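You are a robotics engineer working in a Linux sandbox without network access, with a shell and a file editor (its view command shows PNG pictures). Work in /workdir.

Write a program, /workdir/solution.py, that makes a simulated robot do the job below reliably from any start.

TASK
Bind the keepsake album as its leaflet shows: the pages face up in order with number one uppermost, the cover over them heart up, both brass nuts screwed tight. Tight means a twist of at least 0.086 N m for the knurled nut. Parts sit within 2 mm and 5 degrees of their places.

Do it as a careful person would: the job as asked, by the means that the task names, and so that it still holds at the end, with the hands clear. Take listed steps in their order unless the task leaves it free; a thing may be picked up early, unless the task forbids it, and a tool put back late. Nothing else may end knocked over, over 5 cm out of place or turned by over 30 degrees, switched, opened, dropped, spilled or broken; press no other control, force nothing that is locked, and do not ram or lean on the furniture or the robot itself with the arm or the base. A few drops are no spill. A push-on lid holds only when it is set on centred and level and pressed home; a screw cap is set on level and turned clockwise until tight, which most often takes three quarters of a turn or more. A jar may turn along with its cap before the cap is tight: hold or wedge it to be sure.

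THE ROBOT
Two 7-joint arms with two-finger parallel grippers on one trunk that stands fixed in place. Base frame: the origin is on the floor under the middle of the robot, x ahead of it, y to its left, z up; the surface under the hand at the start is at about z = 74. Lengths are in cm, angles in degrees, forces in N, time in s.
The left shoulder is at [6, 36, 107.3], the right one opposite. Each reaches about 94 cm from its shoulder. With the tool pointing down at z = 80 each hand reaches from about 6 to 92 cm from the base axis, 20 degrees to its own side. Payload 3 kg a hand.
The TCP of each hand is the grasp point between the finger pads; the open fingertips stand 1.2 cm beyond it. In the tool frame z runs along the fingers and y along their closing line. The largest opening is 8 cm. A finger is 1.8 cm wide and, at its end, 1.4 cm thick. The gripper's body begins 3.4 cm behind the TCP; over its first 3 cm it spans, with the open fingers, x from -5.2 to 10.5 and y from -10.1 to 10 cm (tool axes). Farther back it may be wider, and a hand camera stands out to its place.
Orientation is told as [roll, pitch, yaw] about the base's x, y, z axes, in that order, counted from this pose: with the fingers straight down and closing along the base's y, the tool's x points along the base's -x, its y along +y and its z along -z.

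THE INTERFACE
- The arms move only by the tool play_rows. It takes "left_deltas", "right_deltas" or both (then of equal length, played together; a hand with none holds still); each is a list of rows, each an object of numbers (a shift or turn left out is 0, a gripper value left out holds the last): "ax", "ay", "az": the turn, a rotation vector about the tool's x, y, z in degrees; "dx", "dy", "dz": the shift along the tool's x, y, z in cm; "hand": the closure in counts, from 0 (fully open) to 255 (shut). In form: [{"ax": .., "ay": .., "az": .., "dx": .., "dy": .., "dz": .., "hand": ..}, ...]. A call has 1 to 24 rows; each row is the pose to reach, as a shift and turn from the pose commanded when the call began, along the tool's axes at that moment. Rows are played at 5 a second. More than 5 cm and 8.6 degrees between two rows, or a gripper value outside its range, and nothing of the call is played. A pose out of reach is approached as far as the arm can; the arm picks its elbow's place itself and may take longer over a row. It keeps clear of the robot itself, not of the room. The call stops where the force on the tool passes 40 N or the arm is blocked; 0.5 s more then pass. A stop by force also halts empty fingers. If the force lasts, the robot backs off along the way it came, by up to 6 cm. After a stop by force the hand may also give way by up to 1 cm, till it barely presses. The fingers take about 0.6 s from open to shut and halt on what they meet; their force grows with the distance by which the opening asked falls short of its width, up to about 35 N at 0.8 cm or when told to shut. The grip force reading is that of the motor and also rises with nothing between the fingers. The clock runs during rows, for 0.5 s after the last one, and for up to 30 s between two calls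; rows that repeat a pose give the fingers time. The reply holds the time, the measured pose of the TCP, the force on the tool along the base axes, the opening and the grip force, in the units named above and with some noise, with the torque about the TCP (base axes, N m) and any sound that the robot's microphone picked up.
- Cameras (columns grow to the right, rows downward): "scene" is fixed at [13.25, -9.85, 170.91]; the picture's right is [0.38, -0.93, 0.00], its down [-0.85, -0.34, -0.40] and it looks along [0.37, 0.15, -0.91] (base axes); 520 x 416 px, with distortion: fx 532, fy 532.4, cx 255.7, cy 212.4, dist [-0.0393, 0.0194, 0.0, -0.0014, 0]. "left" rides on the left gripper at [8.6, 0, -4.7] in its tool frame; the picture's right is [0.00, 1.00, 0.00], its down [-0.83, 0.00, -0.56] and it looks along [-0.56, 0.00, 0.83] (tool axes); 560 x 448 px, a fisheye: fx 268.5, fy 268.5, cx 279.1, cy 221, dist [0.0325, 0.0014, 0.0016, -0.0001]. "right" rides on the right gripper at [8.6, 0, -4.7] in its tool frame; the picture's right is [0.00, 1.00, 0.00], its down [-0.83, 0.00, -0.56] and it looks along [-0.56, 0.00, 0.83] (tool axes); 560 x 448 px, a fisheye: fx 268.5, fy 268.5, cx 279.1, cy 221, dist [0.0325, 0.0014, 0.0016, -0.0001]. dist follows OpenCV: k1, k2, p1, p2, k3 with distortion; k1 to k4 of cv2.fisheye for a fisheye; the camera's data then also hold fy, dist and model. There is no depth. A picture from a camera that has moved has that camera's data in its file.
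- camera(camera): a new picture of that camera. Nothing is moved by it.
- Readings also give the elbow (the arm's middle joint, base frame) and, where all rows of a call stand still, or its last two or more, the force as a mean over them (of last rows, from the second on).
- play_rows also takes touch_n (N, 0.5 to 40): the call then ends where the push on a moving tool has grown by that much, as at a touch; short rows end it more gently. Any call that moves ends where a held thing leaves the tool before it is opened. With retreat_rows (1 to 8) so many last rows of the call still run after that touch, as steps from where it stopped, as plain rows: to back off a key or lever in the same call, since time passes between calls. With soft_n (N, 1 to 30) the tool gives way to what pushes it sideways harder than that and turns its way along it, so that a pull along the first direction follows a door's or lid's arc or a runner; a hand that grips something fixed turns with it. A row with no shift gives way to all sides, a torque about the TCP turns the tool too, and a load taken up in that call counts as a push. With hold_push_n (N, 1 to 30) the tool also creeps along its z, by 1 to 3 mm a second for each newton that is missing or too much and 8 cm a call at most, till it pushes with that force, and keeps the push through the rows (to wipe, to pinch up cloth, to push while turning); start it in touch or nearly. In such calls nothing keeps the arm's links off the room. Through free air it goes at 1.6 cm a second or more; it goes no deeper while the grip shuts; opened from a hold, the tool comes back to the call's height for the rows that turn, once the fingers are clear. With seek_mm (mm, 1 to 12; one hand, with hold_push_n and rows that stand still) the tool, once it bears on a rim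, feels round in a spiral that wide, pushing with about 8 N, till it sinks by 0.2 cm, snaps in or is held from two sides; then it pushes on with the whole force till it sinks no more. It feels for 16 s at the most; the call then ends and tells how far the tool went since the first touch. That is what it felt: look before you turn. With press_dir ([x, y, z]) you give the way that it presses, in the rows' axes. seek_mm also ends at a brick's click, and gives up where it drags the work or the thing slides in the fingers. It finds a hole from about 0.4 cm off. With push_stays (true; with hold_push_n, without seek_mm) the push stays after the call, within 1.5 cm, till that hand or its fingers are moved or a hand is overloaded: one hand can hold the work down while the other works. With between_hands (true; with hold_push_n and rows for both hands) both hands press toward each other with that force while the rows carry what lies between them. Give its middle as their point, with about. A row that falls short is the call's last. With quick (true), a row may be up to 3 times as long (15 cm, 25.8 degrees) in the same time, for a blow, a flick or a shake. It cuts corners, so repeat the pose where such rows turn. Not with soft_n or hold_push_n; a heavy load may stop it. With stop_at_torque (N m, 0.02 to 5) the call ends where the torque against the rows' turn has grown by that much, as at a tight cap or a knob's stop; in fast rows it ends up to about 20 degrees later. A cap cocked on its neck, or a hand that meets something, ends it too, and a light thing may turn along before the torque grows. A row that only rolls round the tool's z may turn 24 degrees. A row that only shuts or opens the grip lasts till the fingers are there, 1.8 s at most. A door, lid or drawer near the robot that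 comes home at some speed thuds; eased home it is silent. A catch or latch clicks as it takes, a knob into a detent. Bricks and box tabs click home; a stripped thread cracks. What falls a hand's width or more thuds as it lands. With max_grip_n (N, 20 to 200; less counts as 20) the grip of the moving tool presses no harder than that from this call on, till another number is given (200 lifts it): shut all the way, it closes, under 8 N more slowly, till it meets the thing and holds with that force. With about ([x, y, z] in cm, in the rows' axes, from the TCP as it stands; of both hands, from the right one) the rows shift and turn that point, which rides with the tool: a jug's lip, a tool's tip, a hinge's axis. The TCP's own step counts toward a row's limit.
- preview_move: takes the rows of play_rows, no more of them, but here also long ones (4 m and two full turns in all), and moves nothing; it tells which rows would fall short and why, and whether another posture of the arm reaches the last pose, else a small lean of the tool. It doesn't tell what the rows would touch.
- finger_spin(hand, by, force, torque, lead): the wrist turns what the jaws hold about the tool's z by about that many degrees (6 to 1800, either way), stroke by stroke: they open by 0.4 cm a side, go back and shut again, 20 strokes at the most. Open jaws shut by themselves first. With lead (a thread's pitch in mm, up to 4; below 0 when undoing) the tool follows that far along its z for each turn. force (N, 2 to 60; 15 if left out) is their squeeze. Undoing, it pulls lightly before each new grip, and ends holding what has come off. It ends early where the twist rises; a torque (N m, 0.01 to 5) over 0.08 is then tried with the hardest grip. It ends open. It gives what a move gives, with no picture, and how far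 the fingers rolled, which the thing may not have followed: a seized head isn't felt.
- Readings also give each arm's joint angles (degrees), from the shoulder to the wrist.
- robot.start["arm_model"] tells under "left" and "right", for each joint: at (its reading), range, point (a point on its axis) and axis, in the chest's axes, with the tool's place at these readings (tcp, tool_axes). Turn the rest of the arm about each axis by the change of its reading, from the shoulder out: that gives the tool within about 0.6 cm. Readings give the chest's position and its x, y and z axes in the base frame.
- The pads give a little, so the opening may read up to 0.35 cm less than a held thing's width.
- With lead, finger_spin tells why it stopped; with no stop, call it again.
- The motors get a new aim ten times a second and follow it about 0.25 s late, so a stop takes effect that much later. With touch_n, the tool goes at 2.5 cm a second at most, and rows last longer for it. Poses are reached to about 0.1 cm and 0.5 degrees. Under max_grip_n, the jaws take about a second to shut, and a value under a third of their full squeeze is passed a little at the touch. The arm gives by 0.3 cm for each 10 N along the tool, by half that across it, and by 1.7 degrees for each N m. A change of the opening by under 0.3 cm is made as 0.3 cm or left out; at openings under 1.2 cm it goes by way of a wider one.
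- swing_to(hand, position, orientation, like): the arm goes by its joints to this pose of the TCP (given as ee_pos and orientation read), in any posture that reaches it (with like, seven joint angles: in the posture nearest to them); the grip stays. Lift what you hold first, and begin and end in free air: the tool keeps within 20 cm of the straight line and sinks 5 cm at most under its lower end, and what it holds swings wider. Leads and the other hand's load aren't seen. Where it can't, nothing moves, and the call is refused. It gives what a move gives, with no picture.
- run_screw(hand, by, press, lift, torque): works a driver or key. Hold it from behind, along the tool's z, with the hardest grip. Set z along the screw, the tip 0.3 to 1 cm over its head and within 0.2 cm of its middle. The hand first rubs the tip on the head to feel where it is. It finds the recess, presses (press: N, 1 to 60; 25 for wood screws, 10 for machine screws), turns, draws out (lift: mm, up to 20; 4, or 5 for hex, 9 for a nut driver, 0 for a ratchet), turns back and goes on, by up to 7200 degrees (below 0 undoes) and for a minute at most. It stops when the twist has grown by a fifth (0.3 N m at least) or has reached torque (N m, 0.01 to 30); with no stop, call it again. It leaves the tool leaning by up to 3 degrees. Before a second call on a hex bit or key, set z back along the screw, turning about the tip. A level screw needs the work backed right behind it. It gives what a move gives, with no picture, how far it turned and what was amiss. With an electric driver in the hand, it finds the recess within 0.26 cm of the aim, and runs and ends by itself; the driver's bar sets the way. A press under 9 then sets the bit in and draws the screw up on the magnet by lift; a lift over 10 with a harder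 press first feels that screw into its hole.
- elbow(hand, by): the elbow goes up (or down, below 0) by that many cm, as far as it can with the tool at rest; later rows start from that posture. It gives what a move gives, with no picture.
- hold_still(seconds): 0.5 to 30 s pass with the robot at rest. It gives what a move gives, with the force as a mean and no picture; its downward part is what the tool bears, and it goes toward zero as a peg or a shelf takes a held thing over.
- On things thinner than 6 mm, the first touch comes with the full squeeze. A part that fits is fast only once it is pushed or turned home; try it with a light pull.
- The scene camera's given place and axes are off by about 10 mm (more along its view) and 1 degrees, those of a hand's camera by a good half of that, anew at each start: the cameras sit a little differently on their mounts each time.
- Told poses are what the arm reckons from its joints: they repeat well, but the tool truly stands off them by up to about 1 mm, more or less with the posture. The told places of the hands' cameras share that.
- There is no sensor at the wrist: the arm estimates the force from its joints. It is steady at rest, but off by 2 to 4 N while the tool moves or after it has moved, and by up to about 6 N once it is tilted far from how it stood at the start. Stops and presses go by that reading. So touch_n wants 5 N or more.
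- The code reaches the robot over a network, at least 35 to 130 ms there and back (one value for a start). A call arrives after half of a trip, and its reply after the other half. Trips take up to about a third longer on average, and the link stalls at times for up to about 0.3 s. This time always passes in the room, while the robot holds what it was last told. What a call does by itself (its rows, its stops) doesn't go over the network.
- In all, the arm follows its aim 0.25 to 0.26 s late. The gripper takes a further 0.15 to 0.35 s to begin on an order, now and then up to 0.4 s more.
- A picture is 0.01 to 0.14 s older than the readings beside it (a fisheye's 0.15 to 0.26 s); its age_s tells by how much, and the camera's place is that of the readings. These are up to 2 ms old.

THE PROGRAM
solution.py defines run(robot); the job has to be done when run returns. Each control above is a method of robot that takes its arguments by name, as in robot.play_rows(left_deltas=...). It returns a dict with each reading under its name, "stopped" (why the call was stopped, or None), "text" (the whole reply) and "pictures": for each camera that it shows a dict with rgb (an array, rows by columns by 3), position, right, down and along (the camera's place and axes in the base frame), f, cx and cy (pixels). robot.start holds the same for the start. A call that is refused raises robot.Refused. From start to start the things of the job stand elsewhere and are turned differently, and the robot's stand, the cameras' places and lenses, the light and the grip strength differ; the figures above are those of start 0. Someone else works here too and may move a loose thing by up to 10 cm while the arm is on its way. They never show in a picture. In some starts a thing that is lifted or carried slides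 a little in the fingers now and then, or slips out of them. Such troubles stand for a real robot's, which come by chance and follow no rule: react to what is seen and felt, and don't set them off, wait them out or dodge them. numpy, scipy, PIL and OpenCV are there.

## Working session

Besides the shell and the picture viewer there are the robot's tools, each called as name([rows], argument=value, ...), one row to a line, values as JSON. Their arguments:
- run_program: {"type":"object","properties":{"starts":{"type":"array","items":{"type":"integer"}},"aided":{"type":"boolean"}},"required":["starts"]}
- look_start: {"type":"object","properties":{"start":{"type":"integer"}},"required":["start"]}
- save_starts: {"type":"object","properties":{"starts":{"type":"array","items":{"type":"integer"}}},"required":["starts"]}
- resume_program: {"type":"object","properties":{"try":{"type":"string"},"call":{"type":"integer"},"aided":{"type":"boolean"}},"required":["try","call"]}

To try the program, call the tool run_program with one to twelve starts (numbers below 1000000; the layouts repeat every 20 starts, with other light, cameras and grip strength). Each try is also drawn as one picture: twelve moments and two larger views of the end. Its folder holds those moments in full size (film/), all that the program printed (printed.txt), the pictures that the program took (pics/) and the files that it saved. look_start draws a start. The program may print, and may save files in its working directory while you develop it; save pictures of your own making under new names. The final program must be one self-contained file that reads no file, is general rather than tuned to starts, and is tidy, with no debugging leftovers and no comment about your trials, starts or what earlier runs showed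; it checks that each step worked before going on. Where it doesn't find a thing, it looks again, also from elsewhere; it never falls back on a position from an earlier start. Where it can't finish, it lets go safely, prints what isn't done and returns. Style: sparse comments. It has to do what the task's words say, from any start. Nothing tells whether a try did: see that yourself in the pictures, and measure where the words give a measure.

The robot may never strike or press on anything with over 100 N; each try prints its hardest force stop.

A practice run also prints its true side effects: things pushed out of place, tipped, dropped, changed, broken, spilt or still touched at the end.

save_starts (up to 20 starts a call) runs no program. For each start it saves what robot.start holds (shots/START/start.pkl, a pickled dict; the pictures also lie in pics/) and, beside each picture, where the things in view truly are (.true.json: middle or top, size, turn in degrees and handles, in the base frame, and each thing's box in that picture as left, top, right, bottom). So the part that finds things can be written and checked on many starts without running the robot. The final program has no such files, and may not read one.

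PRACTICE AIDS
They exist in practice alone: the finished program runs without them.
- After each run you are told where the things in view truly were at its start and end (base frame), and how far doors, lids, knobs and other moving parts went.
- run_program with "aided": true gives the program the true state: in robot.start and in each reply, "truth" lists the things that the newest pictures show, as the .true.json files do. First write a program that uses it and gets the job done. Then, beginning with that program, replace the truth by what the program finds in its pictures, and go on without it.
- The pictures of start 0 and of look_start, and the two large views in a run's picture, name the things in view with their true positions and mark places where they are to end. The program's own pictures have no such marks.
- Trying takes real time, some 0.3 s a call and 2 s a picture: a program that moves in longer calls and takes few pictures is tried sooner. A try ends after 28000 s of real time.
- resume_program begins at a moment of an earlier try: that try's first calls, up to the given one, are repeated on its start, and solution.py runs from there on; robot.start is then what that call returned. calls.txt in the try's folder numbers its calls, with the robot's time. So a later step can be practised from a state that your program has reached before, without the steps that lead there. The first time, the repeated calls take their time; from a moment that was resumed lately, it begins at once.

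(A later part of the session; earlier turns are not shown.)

run_program(starts=[6,17,11,12,3,1,7,14,16,18,4,2], aided=true)

```text
start 6: the program ran to its end; ended at 685 s after 321 calls; force stops 0; side effects: none; picture: runs/009_start6/film.png
truly, at the start (base frame, cm): page four middle [57.7, -30.6, 76.1], turned -90.0 degrees; page three middle [47.7, 19.4, 76.1], turned -90.0 degrees; page two middle [57.7, 19.4, 76.1], turned -90.0 degrees; page one middle [47.7, -30.6, 76.1], turned -90.0 degrees; front cover middle [37.7, 19.4, 76.1], turned -90.0 degrees; knurled nut middle [37.8, -17.5, 75.5], turned 127.0 degrees; knurled nut middle [28.1, -25.0, 74.9], turned 89.0 degrees; back cover with posts middle [50.2, -5.6, 76.3], turned -90.0 degrees; keepsake album project board middle [46.2, -5.6, 74.9], turned -90.0 degrees; keepsake album leaflet middle [75.8, -8.6, 87.3], turned -91.0 degrees; cardboard base middle [63.6, 43.9, 74.5], turned 102.0 degrees
truly, at the end (base frame, cm): page four middle [50.2, -5.6, 75.6], turned -91.0 degrees; page three middle [50.2, -5.6, 75.9], turned -90.0 degrees; page two middle [50.2, -5.6, 76.2], turned -90.0 degrees; page one middle [50.2, -5.6, 76.6], turned -90.0 degrees; front cover middle [50.2, -5.6, 76.9], turned -90.0 degrees; knurled nut middle [48.3, 0.3, 77.8], turned -138.0 degrees; knurled nut middle [52.1, 0.2, 77.8], turned 64.0 degrees
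-> [<[36.57 -5.7  76.35] rf[  -0.    -0.  -179.9]> 3.20] 
  [282] measure_nut -> <[36.56 -5.71 75.49] r[-0. -0. -0.]> 
  [282] closed_end -> [-0.  0.  1.] 
  [282] plan_grasp -> [<[36.56 -5.71 76.35] rf[  -0.    -0.  -179.9]> 3.20] 
  [285] lower -> 0.00 
 [286] pick_nut -> <[ 0.   -0.    0.78] rf[   0.   -0. -180.]> d nut[48.4, 0.2, 77.8] y-138.0 t0 d nut[36.6, -5.7, 75.6] y-24.0 t0
 [286 t504] > start_nut [left <[ 0.   -0.    0.78] rf[   0.   -0. -180.]> -1]
     fit measure_posts Fit(<[50.18 -5.63 75.49] r[ 0.   0.  90.1]> 0.85)
  [293] measure_posts -> True 
    fit start_nut Fit(<[54.71  0.26 79.34] r[-0.2 -1.6  0.2]> 0.82)
  [295] lower -> 0.00 
 [295] start_nut -> True d nut[48.3, 0.2, 77.8] y-138.0 t0 d nut[52.1, 0.2, 78.2] y-24.0 t0
 [295 t516] > screw [left -1]
  [295 t516] > spin [left 1080 0.12]
    ['fingers rolled: 1080.0', 'strokes: 7']
  [296] spin -> False d nut[48.3, 0.2, 77.8] y-137.0 t0 d nut[52.1, 0.2, 77.9] y-23.0 t0
  [296 t578] > spin [left 1080 0.12]
  [297] STOP finger_spin the twist at the wrist rose to the torque asked for
    ['fingers rolled: 625.0', 'strokes: 6']
  [297] spin -> True d nut[48.2, 0.2, 77.8] y-137.0 t0 d nut[52.0, 0.3, 77.8] y65.0 t0
  [297 t634] > spin [left 40 0.16]
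    ['fingers rolled: 40.0', 'strokes: 2']
  [298] spin -> False d nut[48.3, 0.3, 77.8] y-138.0 t0 d nut[52.1, 0.2, 77.8] y64.0 t0
     fit nut_gap Fit(<[52.1   0.25 77.77] r[-0.8  0.5  0. ]> 0.89)
     fit nut_gap Fit(<[52.09  0.25 77.78] r[-0.8  0.6  0. ]> 0.90)
  [308] nut_gap -> -0.04 d nut[48.3, 0.3, 77.8] y-138.0 t0 d nut[52.1, 0.2, 77.8] y64.0 t0
 [308] screw -> True d nut[48.3, 0.3, 77.8] y-138.0 t0 d nut[52.1, 0.2, 77.8] y64.0 t0
[308] fasten -> None d nut[48.3, 0.3, 77.8] y-138.0 t0 d nut[52.1, 0.2, 77.8] y64.0 t0
BEFORE  four[50.2, -5.6, 75.6] y-91.0 t0 three[50.2, -5.6, 75.9] y-91.0 t0 e two[50.1, -5.6, 76.2] y-91.0 t0 e one[50.1, -5.6, 76.6] y-91.0 t0 cover[50.1, -5.6, 76.9] y-91.0 t0 d nut[48.3, 0.3, 77.8] y-138.0 t0 d nut[52.1, 0.2, 77.8] y64.0 t0 posts[50.2, -5.6, 76.3] y-90.0 t0
[308 t662] > square [left]
 [314] lower -> 0.00 
[317] square -> None d nut[48.3, 0.3, 77.8] y-138.0 t0 d nut[52.1, 0.2, 77.8] y64.0 t0
AFTER  four[50.2, -5.6, 75.6] y-91.0 t0 three[50.2, -5.6, 75.9] y-90.0 t0 e two[50.2, -5.6, 76.2] y-90.0 t0 e one[50.2, -5.6, 76.6] y-90.0 t0 cover[50.2, -5.6, 76.9] y-90.0 t0 d nut[48.3, 0.3, 77.8] y-138.0 t0 d nut[52.1, 0.2, 77.8] y64.0 t0 posts[50.2, -5.6, 76.3] y-90.0 t0
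[320] put_back -> None 
[321] put_back -> None

start 17: the program ran to its end; ended at 674 s after 323 calls; force stops 0; side effects: none; picture: runs/009_start17/film.png
truly, at the start (base frame, cm): page four middle [57.7, -20.6, 76.1], turned -90.0 degrees; page three middle [47.7, 29.4, 76.1], turned -90.0 degrees; page two middle [57.7, 29.4, 76.1], turned -90.0 degrees; page one middle [47.7, -20.6, 76.1], turned -90.0 degrees; front cover middle [37.7, 29.4, 76.1], turned -90.0 degrees; knurled nut middle [28.3, -23.9, 74.9], turned 93.0 degrees; knurled nut middle [28.3, -13.7, 74.6], turned 105.0 degrees; keepsake album leaflet middle [76.8, -3.3, 87.3], turned -96.0 degrees; back cover with posts middle [50.2, 4.4, 76.3], turned -90.0 degrees; keepsake album project board middle [46.2, 4.4, 74.9], turned -90.0 degrees; cardboard base middle [54.2, 54.3, 74.5], turned 101.0 degrees
truly, at the end (base frame, cm): page four middle [50.1, 4.4, 75.6], turned -91.0 degrees; page three middle [50.1, 4.4, 75.9], turned -91.0 degrees; page two middle [50.1, 4.4, 76.2], turned -91.0 degrees; page one middle [50.0, 4.4, 76.6], turned -91.0 degrees; front cover middle [50.1, 4.4, 76.9], turned -92.0 degrees; knurled nut middle [48.4, 10.2, 77.8], turned 67.0 degrees; knurled nut middle [52.2, 10.2, 77.8], turned -161.0 degrees
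y66.0 t0 d nut[37.1, 4.4, 75.6] y105.0 t0
 [287 t499] > start_nut [left <[-0.04 -0.    0.8 ] rf[   0.   -0. -180.]> -1]
     fit measure_posts Fit(<[50.24  4.38 75.5 ] r[-0.   0.  89.8]> 0.93)
  [294] measure_posts -> True 
    fit start_nut Fit(<[54.88 10.12 79.31] r[ 0.1  0.8 -0.1]> 0.91)
  [296] STOP play_rows stopped in row 6 (left hand): the force on the tool changed by as much as was asked; the commanded pose now lies on the row's line, as far along as th
  [297] STOP play_rows stopped in row 3 (left hand): the force on the tool changed by as much as was asked; the commanded pose now lies on the row's line, as far along as th
  [297] lower -> 0.18 
 [297] start_nut -> True d nut[48.3, 10.3, 77.8] y67.0 t0 d nut[52.1, 10.2, 78.2] y105.0 t0
 [297 t511] > screw [left -1]
  [297 t511] > spin [left 1080 0.12]
    ['fingers rolled: 1080.0', 'strokes: 7']
  [298] spin -> False d nut[48.2, 10.2, 77.8] y67.0 t0 d nut[52.0, 10.2, 77.9] y103.0 t0
  [298 t573] > spin [left 1080 0.12]
  [299] STOP finger_spin the twist at the wrist rose to the torque asked for
    ['fingers rolled: 635.0', 'strokes: 6']
  [299] spin -> True d nut[48.2, 10.1, 77.8] y67.0 t0 d nut[52.0, 10.2, 77.8] y-154.0 t0
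  [299 t628] > spin [left 40 0.16]
    ['fingers rolled: 40.0', 'strokes: 1']
  [300] spin -> False d nut[48.3, 10.2, 77.8] y67.0 t0 d nut[52.1, 10.2, 77.8] y-161.0 t0
     fit nut_gap Fit(<[52.13 10.14 77.86] r[0.5 0.3 0. ]> 0.89)
     fit nut_gap Fit(<[52.13 10.14 77.87] r[0.4 0.5 0. ]> 0.91)
  [310] nut_gap -> 0.04 d nut[48.3, 10.2, 77.8] y67.0 t0 d nut[52.1, 10.2, 77.8] y-161.0 t0
 [310] screw -> True d nut[48.3, 10.2, 77.8] y67.0 t0 d nut[52.1, 10.2, 77.8] y-161.0 t0
[310] fasten -> None d nut[48.3, 10.2, 77.8] y67.0 t0 d nut[52.1, 10.2, 77.8] y-161.0 t0
BEFORE  four[50.1, 4.4, 75.6] y-91.0 t0 three[50.0, 4.4, 75.9] y-91.0 t0 e two[50.0, 4.4, 76.2] y-92.0 t0 e one[50.0, 4.4, 76.6] y-92.0 t0 cover[50.0, 4.4, 76.9] y-92.0 t0 d nut[48.3, 10.2, 77.8] y67.0 t0 d nut[52.1, 10.2, 77.8] y-161.0 t0 posts[50.2, 4.4, 76.3] y-90.0 t0
[310 t648] > square [left]
 [316] lower -> 0.00 
[319] square -> None d nut[48.4, 10.2, 77.8] y67.0 t0 d nut[52.2, 10.2, 77.8] y-161.0 t0
AFTER  four[50.1, 4.4, 75.6] y-91.0 t0 three[50.1, 4.4, 75.9] y-91.0 t0 e two[50.1, 4.4, 76.2] y-91.0 t0 e one[50.0, 4.4, 76.6] y-91.0 t0 cover[50.1, 4.4, 76.9] y-92.0 t0 d nut[48.4, 10.2, 77.8] y67.0 t0 d nut[52.2, 10.2, 77.8] y-161.0 t0 posts[50.2, 4.4, 76.3] y-90.0 t0
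[322] put_back -> None 
[323] put_back -> None

start 11: the program ran to its end; ended at 683 s after 326 calls; force stops 0; side effects: none; picture: runs/009_start11/film.png
truly, at the start (base frame, cm): page four middle [62.7, -30.6, 76.1], turned -90.0 degrees; page three middle [52.7, 19.4, 76.1], turned -90.0 degrees; page two middle [62.7, 19.4, 76.1], turned -90.0 degrees; page one middle [52.7, -30.6, 76.1], turned -90.0 degrees; front cover middle [42.7, 19.4, 76.1], turned -90.0 degrees; knurled nut middle [30.9, 3.0, 74.6], turned 43.0 degrees; knurled nut middle [35.7, -5.3, 75.5], turned -157.0 degrees; keepsake album leaflet middle [82.7, -12.2, 87.3], turned -86.0 degrees; back cover with posts middle [55.2, -5.6, 76.3], turned -90.0 degrees; keepsake album project board middle [51.2, -5.6, 74.9], turned -90.0 degrees; cardboard base middle [70.8, 43.8, 74.5], turned 84.0 degrees
truly, at the end (base frame, cm): page four middle [55.2, -5.6, 75.6], turned -90.0 degrees; page three middle [55.2, -5.6, 75.9], turned -90.0 degrees; page two middle [55.2, -5.6, 76.2], turned -90.0 degrees; page one middle [55.2, -5.6, 76.6], turned -90.0 degrees; front cover middle [55.2, -5.6, 76.9], turned -90.0 degrees; knurled nut middle [57.1, 0.2, 77.8], turned 167.0 degrees; knurled nut middle [53.3, 0.2, 77.8], turned -62.0 degrees
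  [284] plan_grasp -> [<[41.69 -5.83 76.39] rf[  0.    0.  179.7]> 3.20] 
  [287] measure_nut -> <[41.7  -5.83 75.6 ] r[-0. -0. -0.]> 
  [287] closed_end -> [-0.  0.  1.] 
  [287] plan_grasp -> [<[41.7  -5.83 76.39] rf[  0.    0.  179.7]> 3.20] 
  [290] lower -> 0.00 
 [291] pick_nut -> <[0.03 0.   0.77] rf[  0.1   0.  180. ]> d nut[41.7, -5.8, 75.6] y72.0 t1 d nut[53.3, 0.3, 77.8] y-62.0 t0
 [291 t512] > start_nut [left <[0.03 0.   0.77] rf[  0.1   0.  180. ]> -1]
     fit measure_posts Fit(<[55.15 -5.58 75.5 ] r[ 0.  -0.  89.7]> 0.95)
  [298] measure_posts -> True 
    fit start_nut Fit(<[59.95  0.09 79.38] r[ 0.1 -0.4 -0.2]> 0.97)
  [300] lower -> 0.00 
 [300] start_nut -> True d nut[57.1, 0.3, 78.2] y72.0 t0 d nut[53.3, 0.3, 77.8] y-62.0 t0
 [300 t524] > screw [left -1]
  [300 t524] > spin [left 1080 0.12]
    ['fingers rolled: 1080.0', 'strokes: 7']
  [301] spin -> False d nut[57.0, 0.2, 77.9] y72.0 t0 d nut[53.2, 0.2, 77.8] y-62.0 t0
  [301 t585] > spin [left 1080 0.12]
  [302] STOP finger_spin the twist at the wrist rose to the torque asked for
    ['fingers rolled: 625.0', 'strokes: 6']
  [302] spin -> True d nut[57.1, 0.2, 77.8] y171.0 t0 d nut[53.3, 0.2, 77.8] y-61.0 t0
  [302 t640] > spin [left 40 0.16]
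    ['fingers rolled: 40.0', 'strokes: 1']
  [303] spin -> False d nut[57.1, 0.2, 77.8] y167.0 t0 d nut[53.3, 0.2, 77.8] y-62.0 t0
     fit nut_gap Fit(<[57.07  0.1  77.87] r[-0.3  0.5  0. ]> 0.89)
     fit nut_gap Fit(<[57.06  0.1  77.88] r[-0.2  0.8  0. ]> 0.89)
  [313] nut_gap -> 0.04 d nut[57.1, 0.2, 77.8] y167.0 t0 d nut[53.3, 0.2, 77.8] y-62.0 t0
 [313] screw -> True d nut[57.1, 0.2, 77.8] y167.0 t0 d nut[53.3, 0.2, 77.8] y-62.0 t0
[313] fasten -> None d nut[57.1, 0.2, 77.8] y167.0 t0 d nut[53.3, 0.2, 77.8] y-62.0 t0
BEFORE  four[55.0, -5.6, 75.6] y-91.0 t0 three[55.3, -5.7, 75.9] y-89.0 t0 e two[55.3, -5.6, 76.2] y-89.0 t0 e one[55.3, -5.6, 76.6] y-89.0 t0 cover[55.3, -5.6, 76.9] y-89.0 t0 d nut[57.1, 0.2, 77.8] y167.0 t0 d nut[53.3, 0.2, 77.8] y-62.0 t0 posts[55.2, -5.6, 76.3] y-90.0 t0
[313 t659] > square [left]
 [319] lower -> 0.00 
[322] square -> None d nut[57.1, 0.2, 77.8] y167.0 t0 d nut[53.3, 0.2, 77.8] y-62.0 t0
AFTER  four[55.2, -5.6, 75.6] y-90.0 t0 three[55.2, -5.6, 75.9] y-90.0 t0 e two[55.2, -5.6, 76.2] y-90.0 t0 e one[55.2, -5.6, 76.6] y-90.0 t0 cover[55.2, -5.6, 76.9] y-90.0 t0 d nut[57.1, 0.2, 77.8] y167.0 t0 d nut[53.3, 0.2, 77.8] y-62.0 t0 posts[55.2, -5.6, 76.3] y-90.0 t0
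[325] put_back -> None 
[326] put_back -> None

start 12: the program ran to its end; ended at 731 s after 393 calls; force stops 0; side effects: none; picture: runs/009_start12/film.png
truly, at the start (base frame, cm): page four middle [57.7, -25.6, 76.1], turned -90.0 degrees; page three middle [47.7, 24.4, 76.1], turned -90.0 degrees; page two middle [57.7, 24.4, 76.1], turned -90.0 degrees; page one middle [47.7, -25.6, 76.1], turned -90.0 degrees; front cover middle [37.7, 24.4, 76.1], turned -90.0 degrees; knurled nut middle [41.1, -1.6, 75.5], turned 141.0 degrees; knurled nut middle [64.4, -26.4, 74.6], turned -88.0 degrees; back cover with posts middle [50.2, -0.6, 76.3], turned -90.0 degrees; keepsake album project board middle [46.2, -0.6, 74.9], turned -90.0 degrees; keepsake album leaflet middle [77.6, -3.3, 87.3], turned -92.0 degrees
truly, at the end (base frame, cm): page four middle [50.3, -0.6, 75.6], turned -90.0 degrees; page three middle [50.3, -0.6, 75.9], turned -90.0 degrees; page two middle [50.2, -0.6, 76.2], turned -90.0 degrees; page one middle [50.2, -0.6, 76.6], turned -90.0 degrees; front cover middle [50.3, -0.6, 76.9], turned -90.0 degrees; knurled nut middle [48.3, 5.2, 77.8], turned -119.0 degrees; knurled nut middle [52.1, 5.2, 77.8], turned 10.0 degrees
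y-119.0 t0 d nut[36.8, -0.7, 75.5] y-88.0 t0
 [357 t553] > start_nut [left <[ 0.   -0.    0.78] rf[   0.2   -0.  -180. ]> -1]
     fit measure_posts Fit(<[50.28 -0.63 75.39] r[ 0.  0. 90.]> 0.79)
  [364] measure_posts -> True 
    fit start_nut Fit(<[54.94  5.04 79.22] r[ 0.2  0.2 -0.1]> 0.84)
  [366] STOP play_rows stopped in row 7 (left hand): the force on the tool changed by as much as was asked; the commanded pose now lies on the row's line, as far along as th
  [367] STOP play_rows stopped in row 4 (left hand): the force on the tool changed by as much as was asked; the commanded pose now lies on the row's line, as far along as th
  [367] lower -> 0.29 
 [367] start_nut -> True d nut[48.4, 5.3, 77.8] y-119.0 t0 d nut[52.2, 5.3, 78.2] y-88.0 t0
 [367 t565] > screw [left -1]
  [367 t565] > spin [left 1080 0.12]
    ['fingers rolled: 1080.0', 'strokes: 7']
  [368] spin -> False d nut[48.2, 5.2, 77.8] y-119.0 t0 d nut[52.0, 5.2, 77.9] y-86.0 t0
  [368 t627] > spin [left 1080 0.12]
  [369] STOP finger_spin the twist at the wrist rose to the torque asked for
    ['fingers rolled: 624.0', 'strokes: 7']
  [369] spin -> True d nut[48.3, 5.2, 77.8] y-118.0 t0 d nut[52.1, 5.2, 77.8] y11.0 t0
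  [369 t690] > spin [left 40 0.16]
    ['fingers rolled: 40.0', 'strokes: 1']
  [370] spin -> False d nut[48.3, 5.2, 77.8] y-119.0 t0 d nut[52.1, 5.2, 77.8] y9.0 t0
     fit nut_gap Fit(<[52.15  5.13 77.8 ] r[ 0.   0.4 -0. ]> 0.90)
     fit nut_gap Fit(<[52.14  5.13 77.8 ] r[-0.   0.5 -0. ]> 0.90)
  [380] nut_gap -> 0.08 d nut[48.3, 5.2, 77.8] y-119.0 t0 d nut[52.1, 5.2, 77.8] y9.0 t0
 [380] screw -> True d nut[48.3, 5.2, 77.8] y-119.0 t0 d nut[52.1, 5.2, 77.8] y9.0 t0
[380] fasten -> None d nut[48.3, 5.2, 77.8] y-119.0 t0 d nut[52.1, 5.2, 77.8] y9.0 t0
BEFORE  four[50.3, -0.6, 75.6] y-89.0 t0 three[50.3, -0.6, 75.9] y-89.0 t0 e two[50.3, -0.6, 76.2] y-89.0 t0 e one[50.3, -0.6, 76.6] y-89.0 t0 cover[50.3, -0.6, 76.9] y-89.0 t0 d nut[48.3, 5.2, 77.8] y-119.0 t0 d nut[52.1, 5.2, 77.8] y9.0 t0 posts[50.2, -0.6, 76.3] y-90.0 t0
[380 t709] > square [left]
 [386] lower -> 0.00 
[389] square -> None d nut[48.3, 5.2, 77.8] y-119.0 t0 d nut[52.1, 5.2, 77.8] y10.0 t0
AFTER  four[50.3, -0.6, 75.6] y-90.0 t0 three[50.3, -0.6, 75.9] y-90.0 t0 e two[50.2, -0.6, 76.2] y-90.0 t0 e one[50.2, -0.6, 76.6] y-90.0 t0 cover[50.3, -0.6, 76.9] y-90.0 t0 d nut[48.3, 5.2, 77.8] y-119.0 t0 d nut[52.1, 5.2, 77.8] y10.0 t0 posts[50.3, -0.6, 76.3] y-90.0 t0
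[392] put_back -> None 
[393] put_back -> None

start 3: the program ran to its end; ended at 772 s after 408 calls; force stops 0; side effects: none; picture: runs/009_start3/film.png
truly, at the start (base frame, cm): page four middle [62.7, -30.6, 76.1], turned -90.0 degrees; page three middle [52.7, 19.4, 76.1], turned -90.0 degrees; page two middle [62.7, 19.4, 76.1], turned -90.0 degrees; page one middle [52.7, -30.6, 76.1], turned -90.0 degrees; front cover middle [42.7, 19.4, 76.1], turned -90.0 degrees; knurled nut middle [41.3, -7.2, 75.5], turned -17.0 degrees; knurled nut middle [36.1, -36.0, 75.5], turned 135.0 degrees; back cover with posts middle [55.2, -5.6, 76.3], turned -90.0 degrees; keepsake album project board middle [51.2, -5.6, 74.9], turned -90.0 degrees; cardboard base middle [73.6, 45.0, 74.5], turned 80.0 degrees; keepsake album leaflet middle [82.2, -10.3, 87.3], turned -87.0 degrees
truly, at the end (base frame, cm): page four middle [55.3, -5.6, 75.6], turned -90.0 degrees; page three middle [55.2, -5.6, 75.9], turned -90.0 degrees; page two middle [55.3, -5.6, 76.2], turned -90.0 degrees; page one middle [55.2, -5.5, 76.6], turned -90.0 degrees; front cover middle [55.3, -5.5, 76.9], turned -90.0 degrees; knurled nut middle [53.4, 0.2, 77.8], turned 84.0 degrees; knurled nut middle [57.2, 0.2, 77.8], turned -129.0 degrees
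] plan_grasp -> [<[ 36.16 -36.    76.41] rf[  0.    0.  179.9]> 3.20] 
  [371] lower -> 0.00 
 [372] pick_nut -> <[0.02 0.   0.78] rf[   0.   -0. -180.]> d nut[53.3, 0.3, 77.8] y83.0 t0 d nut[36.1, -36.0, 75.5] y135.0 t0
 [372 t597] > start_nut [left <[0.02 0.   0.78] rf[   0.   -0. -180.]> -1]
     fit measure_posts Fit(<[55.31 -5.54 75.46] r[ 0.  -0.  89.9]> 0.88)
  [379] measure_posts -> True 
    fit start_nut Fit(<[59.93  0.26 79.37] r[-0.1  0.2  0.1]> 0.90)
  [381] STOP play_rows stopped in row 5 (left hand): the force on the tool changed by as much as was asked; the commanded pose now lies on the row's line, as far along as th
  [382] lower -> 0.00 
 [382] start_nut -> True d nut[53.4, 0.3, 77.8] y83.0 t0 d nut[57.2, 0.2, 78.2] y134.0 t0
 [382 t611] > screw [left -1]
  [382 t611] > spin [left 1080 0.12]
    ['fingers rolled: 1080.0', 'strokes: 7']
  [383] spin -> False d nut[53.2, 0.3, 77.8] y83.0 t0 d nut[57.0, 0.3, 77.9] y135.0 t0
  [383 t673] > spin [left 1080 0.12]
  [384] STOP finger_spin the twist at the wrist rose to the torque asked for
    ['fingers rolled: 635.0', 'strokes: 6']
  [384] spin -> True d nut[53.2, 0.2, 77.8] y83.0 t0 d nut[57.0, 0.2, 77.8] y-124.0 t0
  [384 t729] > spin [left 40 0.16]
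    ['fingers rolled: 40.0', 'strokes: 1']
  [385] spin -> False d nut[53.3, 0.2, 77.8] y83.0 t0 d nut[57.1, 0.2, 77.8] y-129.0 t0
     fit nut_gap Fit(<[57.2   0.21 77.84] r[-0.1  0.1  0. ]> 0.80)
     fit nut_gap Fit(<[57.2   0.21 77.84] r[-0.1  0.2  0. ]> 0.80)
  [395] nut_gap -> 0.04 d nut[53.3, 0.2, 77.8] y83.0 t0 d nut[57.1, 0.2, 77.8] y-129.0 t0
 [395] screw -> True d nut[53.3, 0.2, 77.8] y83.0 t0 d nut[57.1, 0.2, 77.8] y-129.0 t0
[395] fasten -> None d nut[53.3, 0.2, 77.8] y83.0 t0 d nut[57.1, 0.2, 77.8] y-129.0 t0
BEFORE  four[55.3, -5.6, 75.6] y-90.0 t0 three[55.1, -5.6, 75.9] y-90.0 t0 e two[55.1, -5.6, 76.2] y-91.0 t0 e one[55.0, -5.6, 76.6] y-91.0 t0 cover[55.2, -5.6, 76.9] y-91.0 t0 d nut[53.3, 0.2, 77.8] y83.0 t0 d nut[57.1, 0.2, 77.8] y-129.0 t0 posts[55.2, -5.6, 76.3] y-90.0 t0
[395 t748] > square [left]
 [401] lower -> 0.00 
[404] square -> None d nut[53.4, 0.2, 77.8] y84.0 t0 d nut[57.2, 0.2, 77.8] y-129.0 t0
AFTER  four[55.3, -5.6, 75.6] y-90.0 t0 three[55.2, -5.6, 75.9] y-90.0 t0 e two[55.3, -5.6, 76.2] y-90.0 t0 e one[55.2, -5.5, 76.6] y-90.0 t0 cover[55.3, -5.5, 76.9] y-90.0 t0 d nut[53.4, 0.2, 77.8] y84.0 t0 d nut[57.2, 0.2, 77.8] y-129.0 t0 posts[55.3, -5.6, 76.3] y-90.0 t0
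[407] put_back -> None 
[408] put_back -> None

start 1: the program ran to its end; ended at 601 s after 281 calls; force stops 0; side effects: none; picture: runs/009_start1/film.png
truly, at the start (base frame, cm): page four middle [57.7, -20.6, 76.1], turned -90.0 degrees; page three middle [47.7, 29.4, 76.1], turned -90.0 degrees; page two middle [57.7, 29.4, 76.1], turned -90.0 degrees; page one middle [47.7, -20.6, 76.1], turned -90.0 degrees; front cover middle [37.7, 29.4, 76.1], turned -90.0 degrees; knurled nut middle [52.3, -8.5, 75.5], turned -155.0 degrees; knurled nut middle [29.8, -11.3, 75.5], turned 12.0 degrees; keepsake album leaflet middle [78.4, 3.2, 87.3], turned -97.0 degrees; back cover with posts middle [50.2, 4.4, 76.3], turned -90.0 degrees; keepsake album project board middle [46.2, 4.4, 74.9], turned -90.0 degrees; cardboard base middle [72.7, 50.7, 74.5], turned 84.0 degrees
truly, at the end (base frame, cm): page four middle [50.2, 4.5, 75.6], turned -90.0 degrees; page three middle [50.2, 4.4, 75.9], turned -90.0 degrees; page two middle [50.2, 4.5, 76.2], turned -90.0 degrees; page one middle [50.2, 4.5, 76.6], turned -90.0 degrees; front cover middle [50.2, 4.4, 76.9], turned -90.0 degrees; knurled nut middle [48.3, 10.3, 77.8], turned -60.0 degrees; knurled nut middle [52.1, 10.3, 77.8], turned 105.0 degrees
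9.79 -11.37  75.61] r[-0. -0.  0.]> 
  [242] closed_end -> [-0.  0.  1.] 
  [242] plan_grasp -> [<[ 29.79 -11.37  76.41] rf[  -0.    -0.  -179.9]> 3.20] 
  [245] lower -> 0.00 
 [246] pick_nut -> <[-0.07 -0.    0.83] rf[  0.1   0.  180. ]> d nut[48.3, 10.2, 77.8] y-60.0 t0 d nut[29.8, -11.3, 75.5] y12.0 t0
 [246 t426] > start_nut [left <[-0.07 -0.    0.83] rf[  0.1   0.  180. ]> -1]
     fit measure_posts Fit(<[50.15  4.32 75.55] r[ 0.  -0.  90.1]> 0.80)
  [253] measure_posts -> True 
    fit start_nut Fit(<[54.94 10.23 79.24] r[-0.1  0.9  0.1]> 0.94)
  [255] lower -> 0.00 
 [255] start_nut -> True d nut[48.3, 10.2, 77.8] y-60.0 t0 d nut[52.1, 10.2, 78.2] y12.0 t0
 [255 t438] > screw [left -1]
  [255 t438] > spin [left 1080 0.12]
    ['fingers rolled: 1080.0', 'strokes: 7']
  [256] spin -> False d nut[48.2, 10.2, 77.8] y-60.0 t0 d nut[52.0, 10.2, 77.9] y12.0 t0
  [256 t499] > spin [left 1080 0.12]
  [257] STOP finger_spin the twist at the wrist rose to the torque asked for
    ['fingers rolled: 624.0', 'strokes: 6']
  [257] spin -> True d nut[48.2, 10.3, 77.8] y-60.0 t0 d nut[52.0, 10.3, 77.8] y113.0 t0
  [257 t554] > spin [left 40 0.16]
  [258] STOP finger_spin the twist at the wrist rose to the torque asked for
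    ['fingers rolled: 2.0', 'strokes: 2']
  [258] spin -> True d nut[48.2, 10.3, 77.8] y-60.0 t0 d nut[52.0, 10.3, 77.8] y105.0 t0
     fit nut_gap Fit(<[52.02 10.21 77.84] r[-0.2  0.1  0. ]> 0.80)
     fit nut_gap Fit(<[52.02 10.21 77.84] r[-0.2  0.2  0. ]> 0.83)
  [268] nut_gap -> -0.04 d nut[48.2, 10.3, 77.8] y-60.0 t0 d nut[52.0, 10.3, 77.8] y105.0 t0
 [268] screw -> True d nut[48.2, 10.3, 77.8] y-60.0 t0 d nut[52.0, 10.3, 77.8] y105.0 t0
[268] fasten -> None d nut[48.2, 10.3, 77.8] y-60.0 t0 d nut[52.0, 10.3, 77.8] y105.0 t0
BEFORE  four[50.1, 4.4, 75.6] y-91.0 t0 three[50.0, 4.4, 75.9] y-91.0 t0 e two[49.9, 4.5, 76.2] y-91.0 t0 e one[50.0, 4.5, 76.6] y-91.0 t0 cover[50.1, 4.4, 76.9] y-90.0 t0 d nut[48.2, 10.3, 77.8] y-60.0 t0 d nut[52.0, 10.3, 77.8] y105.0 t0 posts[50.2, 4.5, 76.3] y-90.0 t0
[268 t578] > square [left]
 [274] lower -> 0.00 
[277] square -> None d nut[48.3, 10.3, 77.8] y-60.0 t0 d nut[52.1, 10.3, 77.8] y105.0 t0
AFTER  four[50.2, 4.5, 75.6] y-90.0 t0 three[50.2, 4.4, 75.9] y-90.0 t0 e two[50.2, 4.5, 76.2] y-90.0 t0 e one[50.2, 4.5, 76.6] y-90.0 t0 cover[50.2, 4.4, 76.9] y-90.0 t0 d nut[48.3, 10.3, 77.8] y-60.0 t0 d nut[52.1, 10.3, 77.8] y105.0 t0 posts[50.2, 4.5, 76.3] y-90.0 t0
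[280] put_back -> None 
[281] put_back -> None

start 7: the program ran to its end; ended at 742 s after 372 calls; force stops 0; side effects: none; picture: runs/009_start7/film.png
truly, at the start (base frame, cm): page four middle [57.7, -30.6, 76.1], turned -90.0 degrees; page three middle [47.7, 19.4, 76.1], turned -90.0 degrees; page two middle [57.7, 19.4, 76.1], turned -90.0 degrees; page one middle [47.7, -30.6, 76.1], turned -90.0 degrees; front cover middle [37.7, 19.4, 76.1], turned -90.0 degrees; knurled nut middle [55.5, -10.9, 75.5], turned 77.0 degrees; knurled nut middle [29.5, -23.1, 75.5], turned 162.0 degrees; back cover with posts middle [50.2, -5.6, 76.3], turned -90.0 degrees; keepsake album project board middle [46.2, -5.6, 74.9], turned -90.0 degrees; cardboard base middle [70.4, 44.5, 74.5], turned 105.0 degrees; keepsake album leaflet middle [77.2, -7.0, 87.3], turned -94.0 degrees
truly, at the end (base frame, cm): page four middle [50.2, -5.5, 75.6], turned -90.0 degrees; page three middle [50.1, -5.5, 75.9], turned -90.0 degrees; page two middle [50.2, -5.6, 76.2], turned -90.0 degrees; page one middle [50.2, -5.6, 76.6], turned -90.0 degrees; front cover middle [50.2, -5.6, 76.9], turned -90.0 degrees; knurled nut middle [52.0, 0.2, 77.8], turned 166.0 degrees; knurled nut middle [48.2, 0.2, 77.8], turned -63.0 degrees
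e_nut -> <[36.93 -5.66 75.49] r[-0. -0. -0.]> 
  [333] closed_end -> [-0.  0.  1.] 
  [333] plan_grasp -> [<[36.93 -5.66 76.34] rf[  -0.    -0.  -179.9]> 3.20] 
  [336] lower -> 0.00 
 [337] pick_nut -> <[-0.01  0.    0.8 ] rf[   0.2   -0.  -180. ]> d nut[36.9, -5.7, 75.6] y74.0 t1 d nut[48.3, 0.2, 77.8] y-62.0 t0
 [337 t564] > start_nut [left <[-0.01  0.    0.8 ] rf[   0.2   -0.  -180. ]> -1]
     fit measure_posts Fit(<[50.18 -5.62 75.41] r[-0.  -0.  90.1]> 0.76)
  [344] measure_posts -> True 
    fit start_nut Fit(<[54.97  0.19 79.15] r[-0.2  0.2 -0.1]> 0.94)
  [346] lower -> 0.00 
 [346] start_nut -> True d nut[52.1, 0.2, 78.2] y74.0 t0 d nut[48.3, 0.2, 77.8] y-63.0 t0
 [346 t576] > screw [left -1]
  [346 t576] > spin [left 1080 0.12]
    ['fingers rolled: 1080.0', 'strokes: 7']
  [347] spin -> False d nut[52.0, 0.2, 77.9] y75.0 t0 d nut[48.2, 0.2, 77.8] y-63.0 t0
  [347 t638] > spin [left 1080 0.12]
  [348] STOP finger_spin the twist at the wrist rose to the torque asked for
    ['fingers rolled: 603.0', 'strokes: 6']
  [348] spin -> True d nut[52.1, 0.2, 77.8] y168.0 t0 d nut[48.3, 0.2, 77.8] y-63.0 t0
  [348 t689] > spin [left 40 0.16]
  [349] STOP finger_spin the twist at the wrist rose to the torque asked for
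    ['fingers rolled: 31.0', 'strokes: 2']
  [349] spin -> True d nut[52.1, 0.2, 77.8] y166.0 t0 d nut[48.3, 0.2, 77.8] y-63.0 t0
     fit nut_gap Fit(<[52.14  0.18 77.79] r[ 0.2 -0.   0. ]> 0.86)
     fit nut_gap Fit(<[52.13  0.18 77.8 ] r[0.2 0.1 0. ]> 0.86)
  [359] nut_gap -> 0.05 d nut[52.2, 0.2, 77.8] y166.0 t0 d nut[48.4, 0.2, 77.8] y-63.0 t0
 [359] screw -> True d nut[52.2, 0.2, 77.8] y166.0 t0 d nut[48.4, 0.2, 77.8] y-63.0 t0
[359] fasten -> None d nut[52.2, 0.2, 77.8] y166.0 t0 d nut[48.4, 0.2, 77.8] y-63.0 t0
BEFORE  four[50.5, -5.6, 75.6] y-88.0 t0 three[50.5, -5.6, 75.9] y-88.0 t0 e two[50.4, -5.6, 76.2] y-89.0 t0 e one[50.4, -5.6, 76.6] y-89.0 t0 cover[50.3, -5.7, 76.9] y-90.0 t0 d nut[52.2, 0.2, 77.8] y166.0 t0 d nut[48.4, 0.2, 77.8] y-63.0 t0 posts[50.3, -5.6, 76.3] y-90.0 t0
[359 t719] > square [left]
 [365] lower -> 0.00 
[368] square -> None d nut[52.0, 0.2, 77.8] y166.0 t0 d nut[48.2, 0.2, 77.8] y-63.0 t0
AFTER  four[50.2, -5.5, 75.6] y-90.0 t0 three[50.1, -5.5, 75.9] y-90.0 t0 e two[50.2, -5.6, 76.2] y-90.0 t0 e one[50.2, -5.6, 76.6] y-90.0 t0 cover[50.2, -5.6, 76.9] y-90.0 t0 d nut[52.0, 0.2, 77.8] y166.0 t0 d nut[48.2, 0.2, 77.8] y-63.0 t0 posts[50.2, -5.6, 76.3] y-90.0 t0
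[371] put_back -> None 
[372] put_back -> None

start 14: the program ran to its end; ended at 647 s after 310 calls; force stops 0; side effects: none; picture: runs/009_start14/film.png
truly, at the start (base frame, cm): page four middle [57.7, -35.6, 76.1], turned -90.0 degrees; page three middle [47.7, 14.4, 76.1], turned -90.0 degrees; page two middle [57.7, 14.4, 76.1], turned -90.0 degrees; page one middle [47.7, -35.6, 76.1], turned -90.0 degrees; front cover middle [37.7, 14.4, 76.1], turned -90.0 degrees; knurled nut middle [37.4, -16.9, 75.5], turned 130.0 degrees; knurled nut middle [48.1, -25.8, 75.5], turned 137.0 degrees; cardboard base middle [56.5, 37.7, 74.5], turned 78.0 degrees; back cover with posts middle [50.2, -10.6, 76.3], turned -90.0 degrees; keepsake album project board middle [46.2, -10.6, 74.9], turned -90.0 degrees; keepsake album leaflet middle [75.8, -10.3, 87.3], turned -92.0 degrees
truly, at the end (base frame, cm): page four middle [50.2, -10.6, 75.6], turned -90.0 degrees; page three middle [50.2, -10.6, 75.9], turned -90.0 degrees; page two middle [50.2, -10.6, 76.2], turned -90.0 degrees; page one middle [50.2, -10.6, 76.6], turned -90.0 degrees; front cover middle [50.2, -10.7, 76.9], turned -90.0 degrees; knurled nut middle [52.1, -4.8, 77.8], turned -141.0 degrees; knurled nut middle [48.3, -4.8, 77.8], turned -128.0 degrees
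losed_end -> [-0.  0.  1.] 
  [271] plan_grasp -> [<[ 37.43 -16.92  76.35] rf[  0.    0.  179.8]> 3.20] 
  [274] lower -> 0.00 
 [275] pick_nut -> <[0.02 0.   0.78] rf[   0.2   -0.  -180. ]> d nut[37.4, -16.9, 75.6] y130.0 t0 d nut[48.3, -4.8, 77.8] y-128.0 t0
 [275 t480] > start_nut [left <[0.02 0.   0.78] rf[   0.2   -0.  -180. ]> -1]
     fit measure_posts Fit(<[ 50.21 -10.63  75.45] r[ 0.   0.  89.8]> 0.86)
  [282] measure_posts -> True 
    fit start_nut Fit(<[54.93 -4.84 79.27] r[ 0.  -0.4 -0.1]> 0.74)
  [284] lower -> 0.00 
 [284] start_nut -> True d nut[52.1, -4.8, 78.2] y130.0 t0 d nut[48.3, -4.8, 77.8] y-128.0 t0
 [284 t492] > screw [left -1]
  [284 t492] > spin [left 1080 0.12]
    ['fingers rolled: 1080.0', 'strokes: 7']
  [285] spin -> False d nut[52.0, -4.9, 77.9] y127.0 t0 d nut[48.2, -4.9, 77.8] y-128.0 t0
  [285 t553] > spin [left 1080 0.12]
  [286] STOP finger_spin the twist at the wrist rose to the torque asked for
    ['fingers rolled: 572.0', 'strokes: 5']
  [286] spin -> True d nut[52.1, -4.8, 77.8] y-134.0 t0 d nut[48.3, -4.8, 77.8] y-127.0 t0
  [286 t599] > spin [left 40 0.16]
  [287] STOP finger_spin the twist at the wrist rose to the torque asked for
    ['fingers rolled: 2.0', 'strokes: 2']
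  [287] spin -> True d nut[52.1, -4.9, 77.8] y-141.0 t0 d nut[48.3, -4.9, 77.8] y-128.0 t0
     fit nut_gap Fit(<[52.15 -4.85 77.73] r[ 1.  -0.2  0. ]> 0.80)
     fit nut_gap Fit(<[52.15 -4.85 77.73] r[ 1.1 -0.2  0. ]> 0.80)
  [297] nut_gap -> -0.05 d nut[52.1, -4.9, 77.8] y-141.0 t0 d nut[48.3, -4.9, 77.8] y-128.0 t0
 [297] screw -> True d nut[52.1, -4.9, 77.8] y-141.0 t0 d nut[48.3, -4.9, 77.8] y-128.0 t0
[297] fasten -> None d nut[52.1, -4.9, 77.8] y-141.0 t0 d nut[48.3, -4.9, 77.8] y-128.0 t0
BEFORE  four[50.3, -10.7, 75.6] y-89.0 t0 three[50.3, -10.7, 75.9] y-89.0 t0 e two[50.3, -10.7, 76.2] y-89.0 t0 e one[50.2, -10.7, 76.6] y-89.0 t0 cover[50.1, -10.7, 76.9] y-91.0 t0 d nut[52.1, -4.9, 77.8] y-141.0 t0 d nut[48.3, -4.9, 77.8] y-128.0 t0 posts[50.2, -10.7, 76.3] y-90.0 t0
[297 t625] > square [left]
 [303] lower -> 0.00 
[306] square -> None d nut[52.1, -4.8, 77.8] y-141.0 t0 d nut[48.3, -4.8, 77.8] y-128.0 t0
AFTER  four[50.2, -10.6, 75.6] y-90.0 t0 three[50.2, -10.6, 75.9] y-90.0 t0 e two[50.2, -10.6, 76.2] y-90.0 t0 e one[50.2, -10.6, 76.6] y-90.0 t0 cover[50.2, -10.7, 76.9] y-90.0 t0 d nut[52.1, -4.8, 77.8] y-141.0 t0 d nut[48.3, -4.8, 77.8] y-128.0 t0 posts[50.2, -10.6, 76.3] y-90.0 t0
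[309] put_back -> None 
[310] put_back -> None

start 16: the program ran to its end; ended at 668 s after 304 calls; force stops 0; side effects: none; picture: runs/009_start16/film.png
truly, at the start (base frame, cm): page four middle [57.7, -20.6, 76.1], turned -90.0 degrees; page three middle [47.7, 29.4, 76.1], turned -90.0 degrees; page two middle [57.7, 29.4, 76.1], turned -90.0 degrees; page one middle [47.7, -20.6, 76.1], turned -90.0 degrees; front cover middle [37.7, 29.4, 76.1], turned -90.0 degrees; knurled nut middle [47.6, -30.7, 75.5], turned -1.0 degrees; knurled nut middle [35.6, -4.1, 75.5], turned 103.0 degrees; keepsake album leaflet middle [77.3, -3.7, 87.3], turned -94.0 degrees; back cover with posts middle [50.2, 4.4, 76.3], turned -90.0 degrees; keepsake album project board middle [46.2, 4.4, 74.9], turned -90.0 degrees
truly, at the end (base frame, cm): page four middle [50.2, 4.5, 75.6], turned -90.0 degrees; page three middle [50.2, 4.4, 75.9], turned -90.0 degrees; page two middle [50.3, 4.4, 76.2], turned -90.0 degrees; page one middle [50.3, 4.4, 76.6], turned -90.0 degrees; front cover middle [50.3, 4.4, 76.9], turned -90.0 degrees; knurled nut middle [48.3, 10.2, 77.8], turned 93.0 degrees; knurled nut middle [52.1, 10.2, 77.8], turned -163.0 degrees
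92.0 t0 d nut[35.6, -4.2, 75.6] y103.0 t0
 [268 t487] > start_nut [left <[ 0.03 -0.    0.8 ] rf[  0.3   0.  180. ]> -1]
     fit measure_posts Fit(<[50.24  4.4  75.39] r[-0.   0.  89.9]> 0.90)
  [275] measure_posts -> True 
    fit start_nut Fit(<[54.91 10.17 79.29] r[ 0.   0.7 -0.2]> 0.97)
  [277] STOP play_rows stopped in row 7 (left hand): the force on the tool changed by as much as was asked; the commanded pose now lies on the row's line, as far along as th
  [278] STOP play_rows stopped in row 4 (left hand): the force on the tool changed by as much as was asked; the commanded pose now lies on the row's line, as far along as th
  [278] lower -> 0.30 
 [278] start_nut -> True d nut[48.3, 10.3, 77.8] y92.0 t0 d nut[52.1, 10.2, 78.2] y103.0 t0
 [278 t501] > screw [left -1]
  [278 t501] > spin [left 1080 0.12]
    ['fingers rolled: 1080.0', 'strokes: 7']
  [279] spin -> False d nut[48.2, 10.2, 77.8] y93.0 t0 d nut[52.0, 10.2, 77.9] y102.0 t0
  [279 t563] > spin [left 1080 0.12]
  [280] STOP finger_spin the twist at the wrist rose to the torque asked for
    ['fingers rolled: 624.0', 'strokes: 7']
  [280] spin -> True d nut[48.2, 10.2, 77.8] y93.0 t0 d nut[52.0, 10.2, 77.8] y-160.0 t0
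  [280 t625] > spin [left 40 0.16]
    ['fingers rolled: 40.0', 'strokes: 1']
  [281] spin -> False d nut[48.3, 10.2, 77.8] y92.0 t0 d nut[52.1, 10.2, 77.8] y-164.0 t0
     fit nut_gap Fit(<[52.05 10.16 77.86] r[0.4 0.1 0. ]> 0.86)
     fit nut_gap Fit(<[52.05 10.16 77.86] r[0.9 0.  0. ]> 0.84)
  [291] nut_gap -> 0.14 d nut[48.3, 10.2, 77.8] y92.0 t0 d nut[52.1, 10.2, 77.8] y-164.0 t0
 [291] screw -> True d nut[48.3, 10.2, 77.8] y92.0 t0 d nut[52.1, 10.2, 77.8] y-164.0 t0
[291] fasten -> None d nut[48.3, 10.2, 77.8] y92.0 t0 d nut[52.1, 10.2, 77.8] y-164.0 t0
BEFORE  four[50.2, 4.4, 75.6] y-90.0 t0 three[50.0, 4.4, 75.9] y-92.0 t0 e two[50.1, 4.4, 76.2] y-92.0 t0 e one[50.1, 4.4, 76.6] y-92.0 t0 cover[50.1, 4.4, 76.9] y-92.0 t0 d nut[48.3, 10.2, 77.8] y92.0 t0 d nut[52.1, 10.2, 77.8] y-164.0 t0 posts[50.2, 4.4, 76.3] y-90.0 t0
[291 t645] > square [left]
 [297] lower -> 0.00 
[300] square -> None d nut[48.3, 10.2, 77.8] y93.0 t0 d nut[52.1, 10.2, 77.8] y-163.0 t0
AFTER  four[50.2, 4.5, 75.6] y-90.0 t0 three[50.2, 4.4, 75.9] y-90.0 t0 e two[50.3, 4.4, 76.2] y-90.0 t0 e one[50.3, 4.4, 76.6] y-90.0 t0 cover[50.3, 4.4, 76.9] y-90.0 t0 d nut[48.3, 10.2, 77.8] y93.0 t0 d nut[52.1, 10.2, 77.8] y-163.0 t0 posts[50.2, 4.4, 76.3] y-90.0 t0
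[303] put_back -> None 
[304] put_back -> None

start 18: the program ran to its end; ended at 613 s after 294 calls; force stops 0; side effects: none; picture: runs/009_start18/film.png
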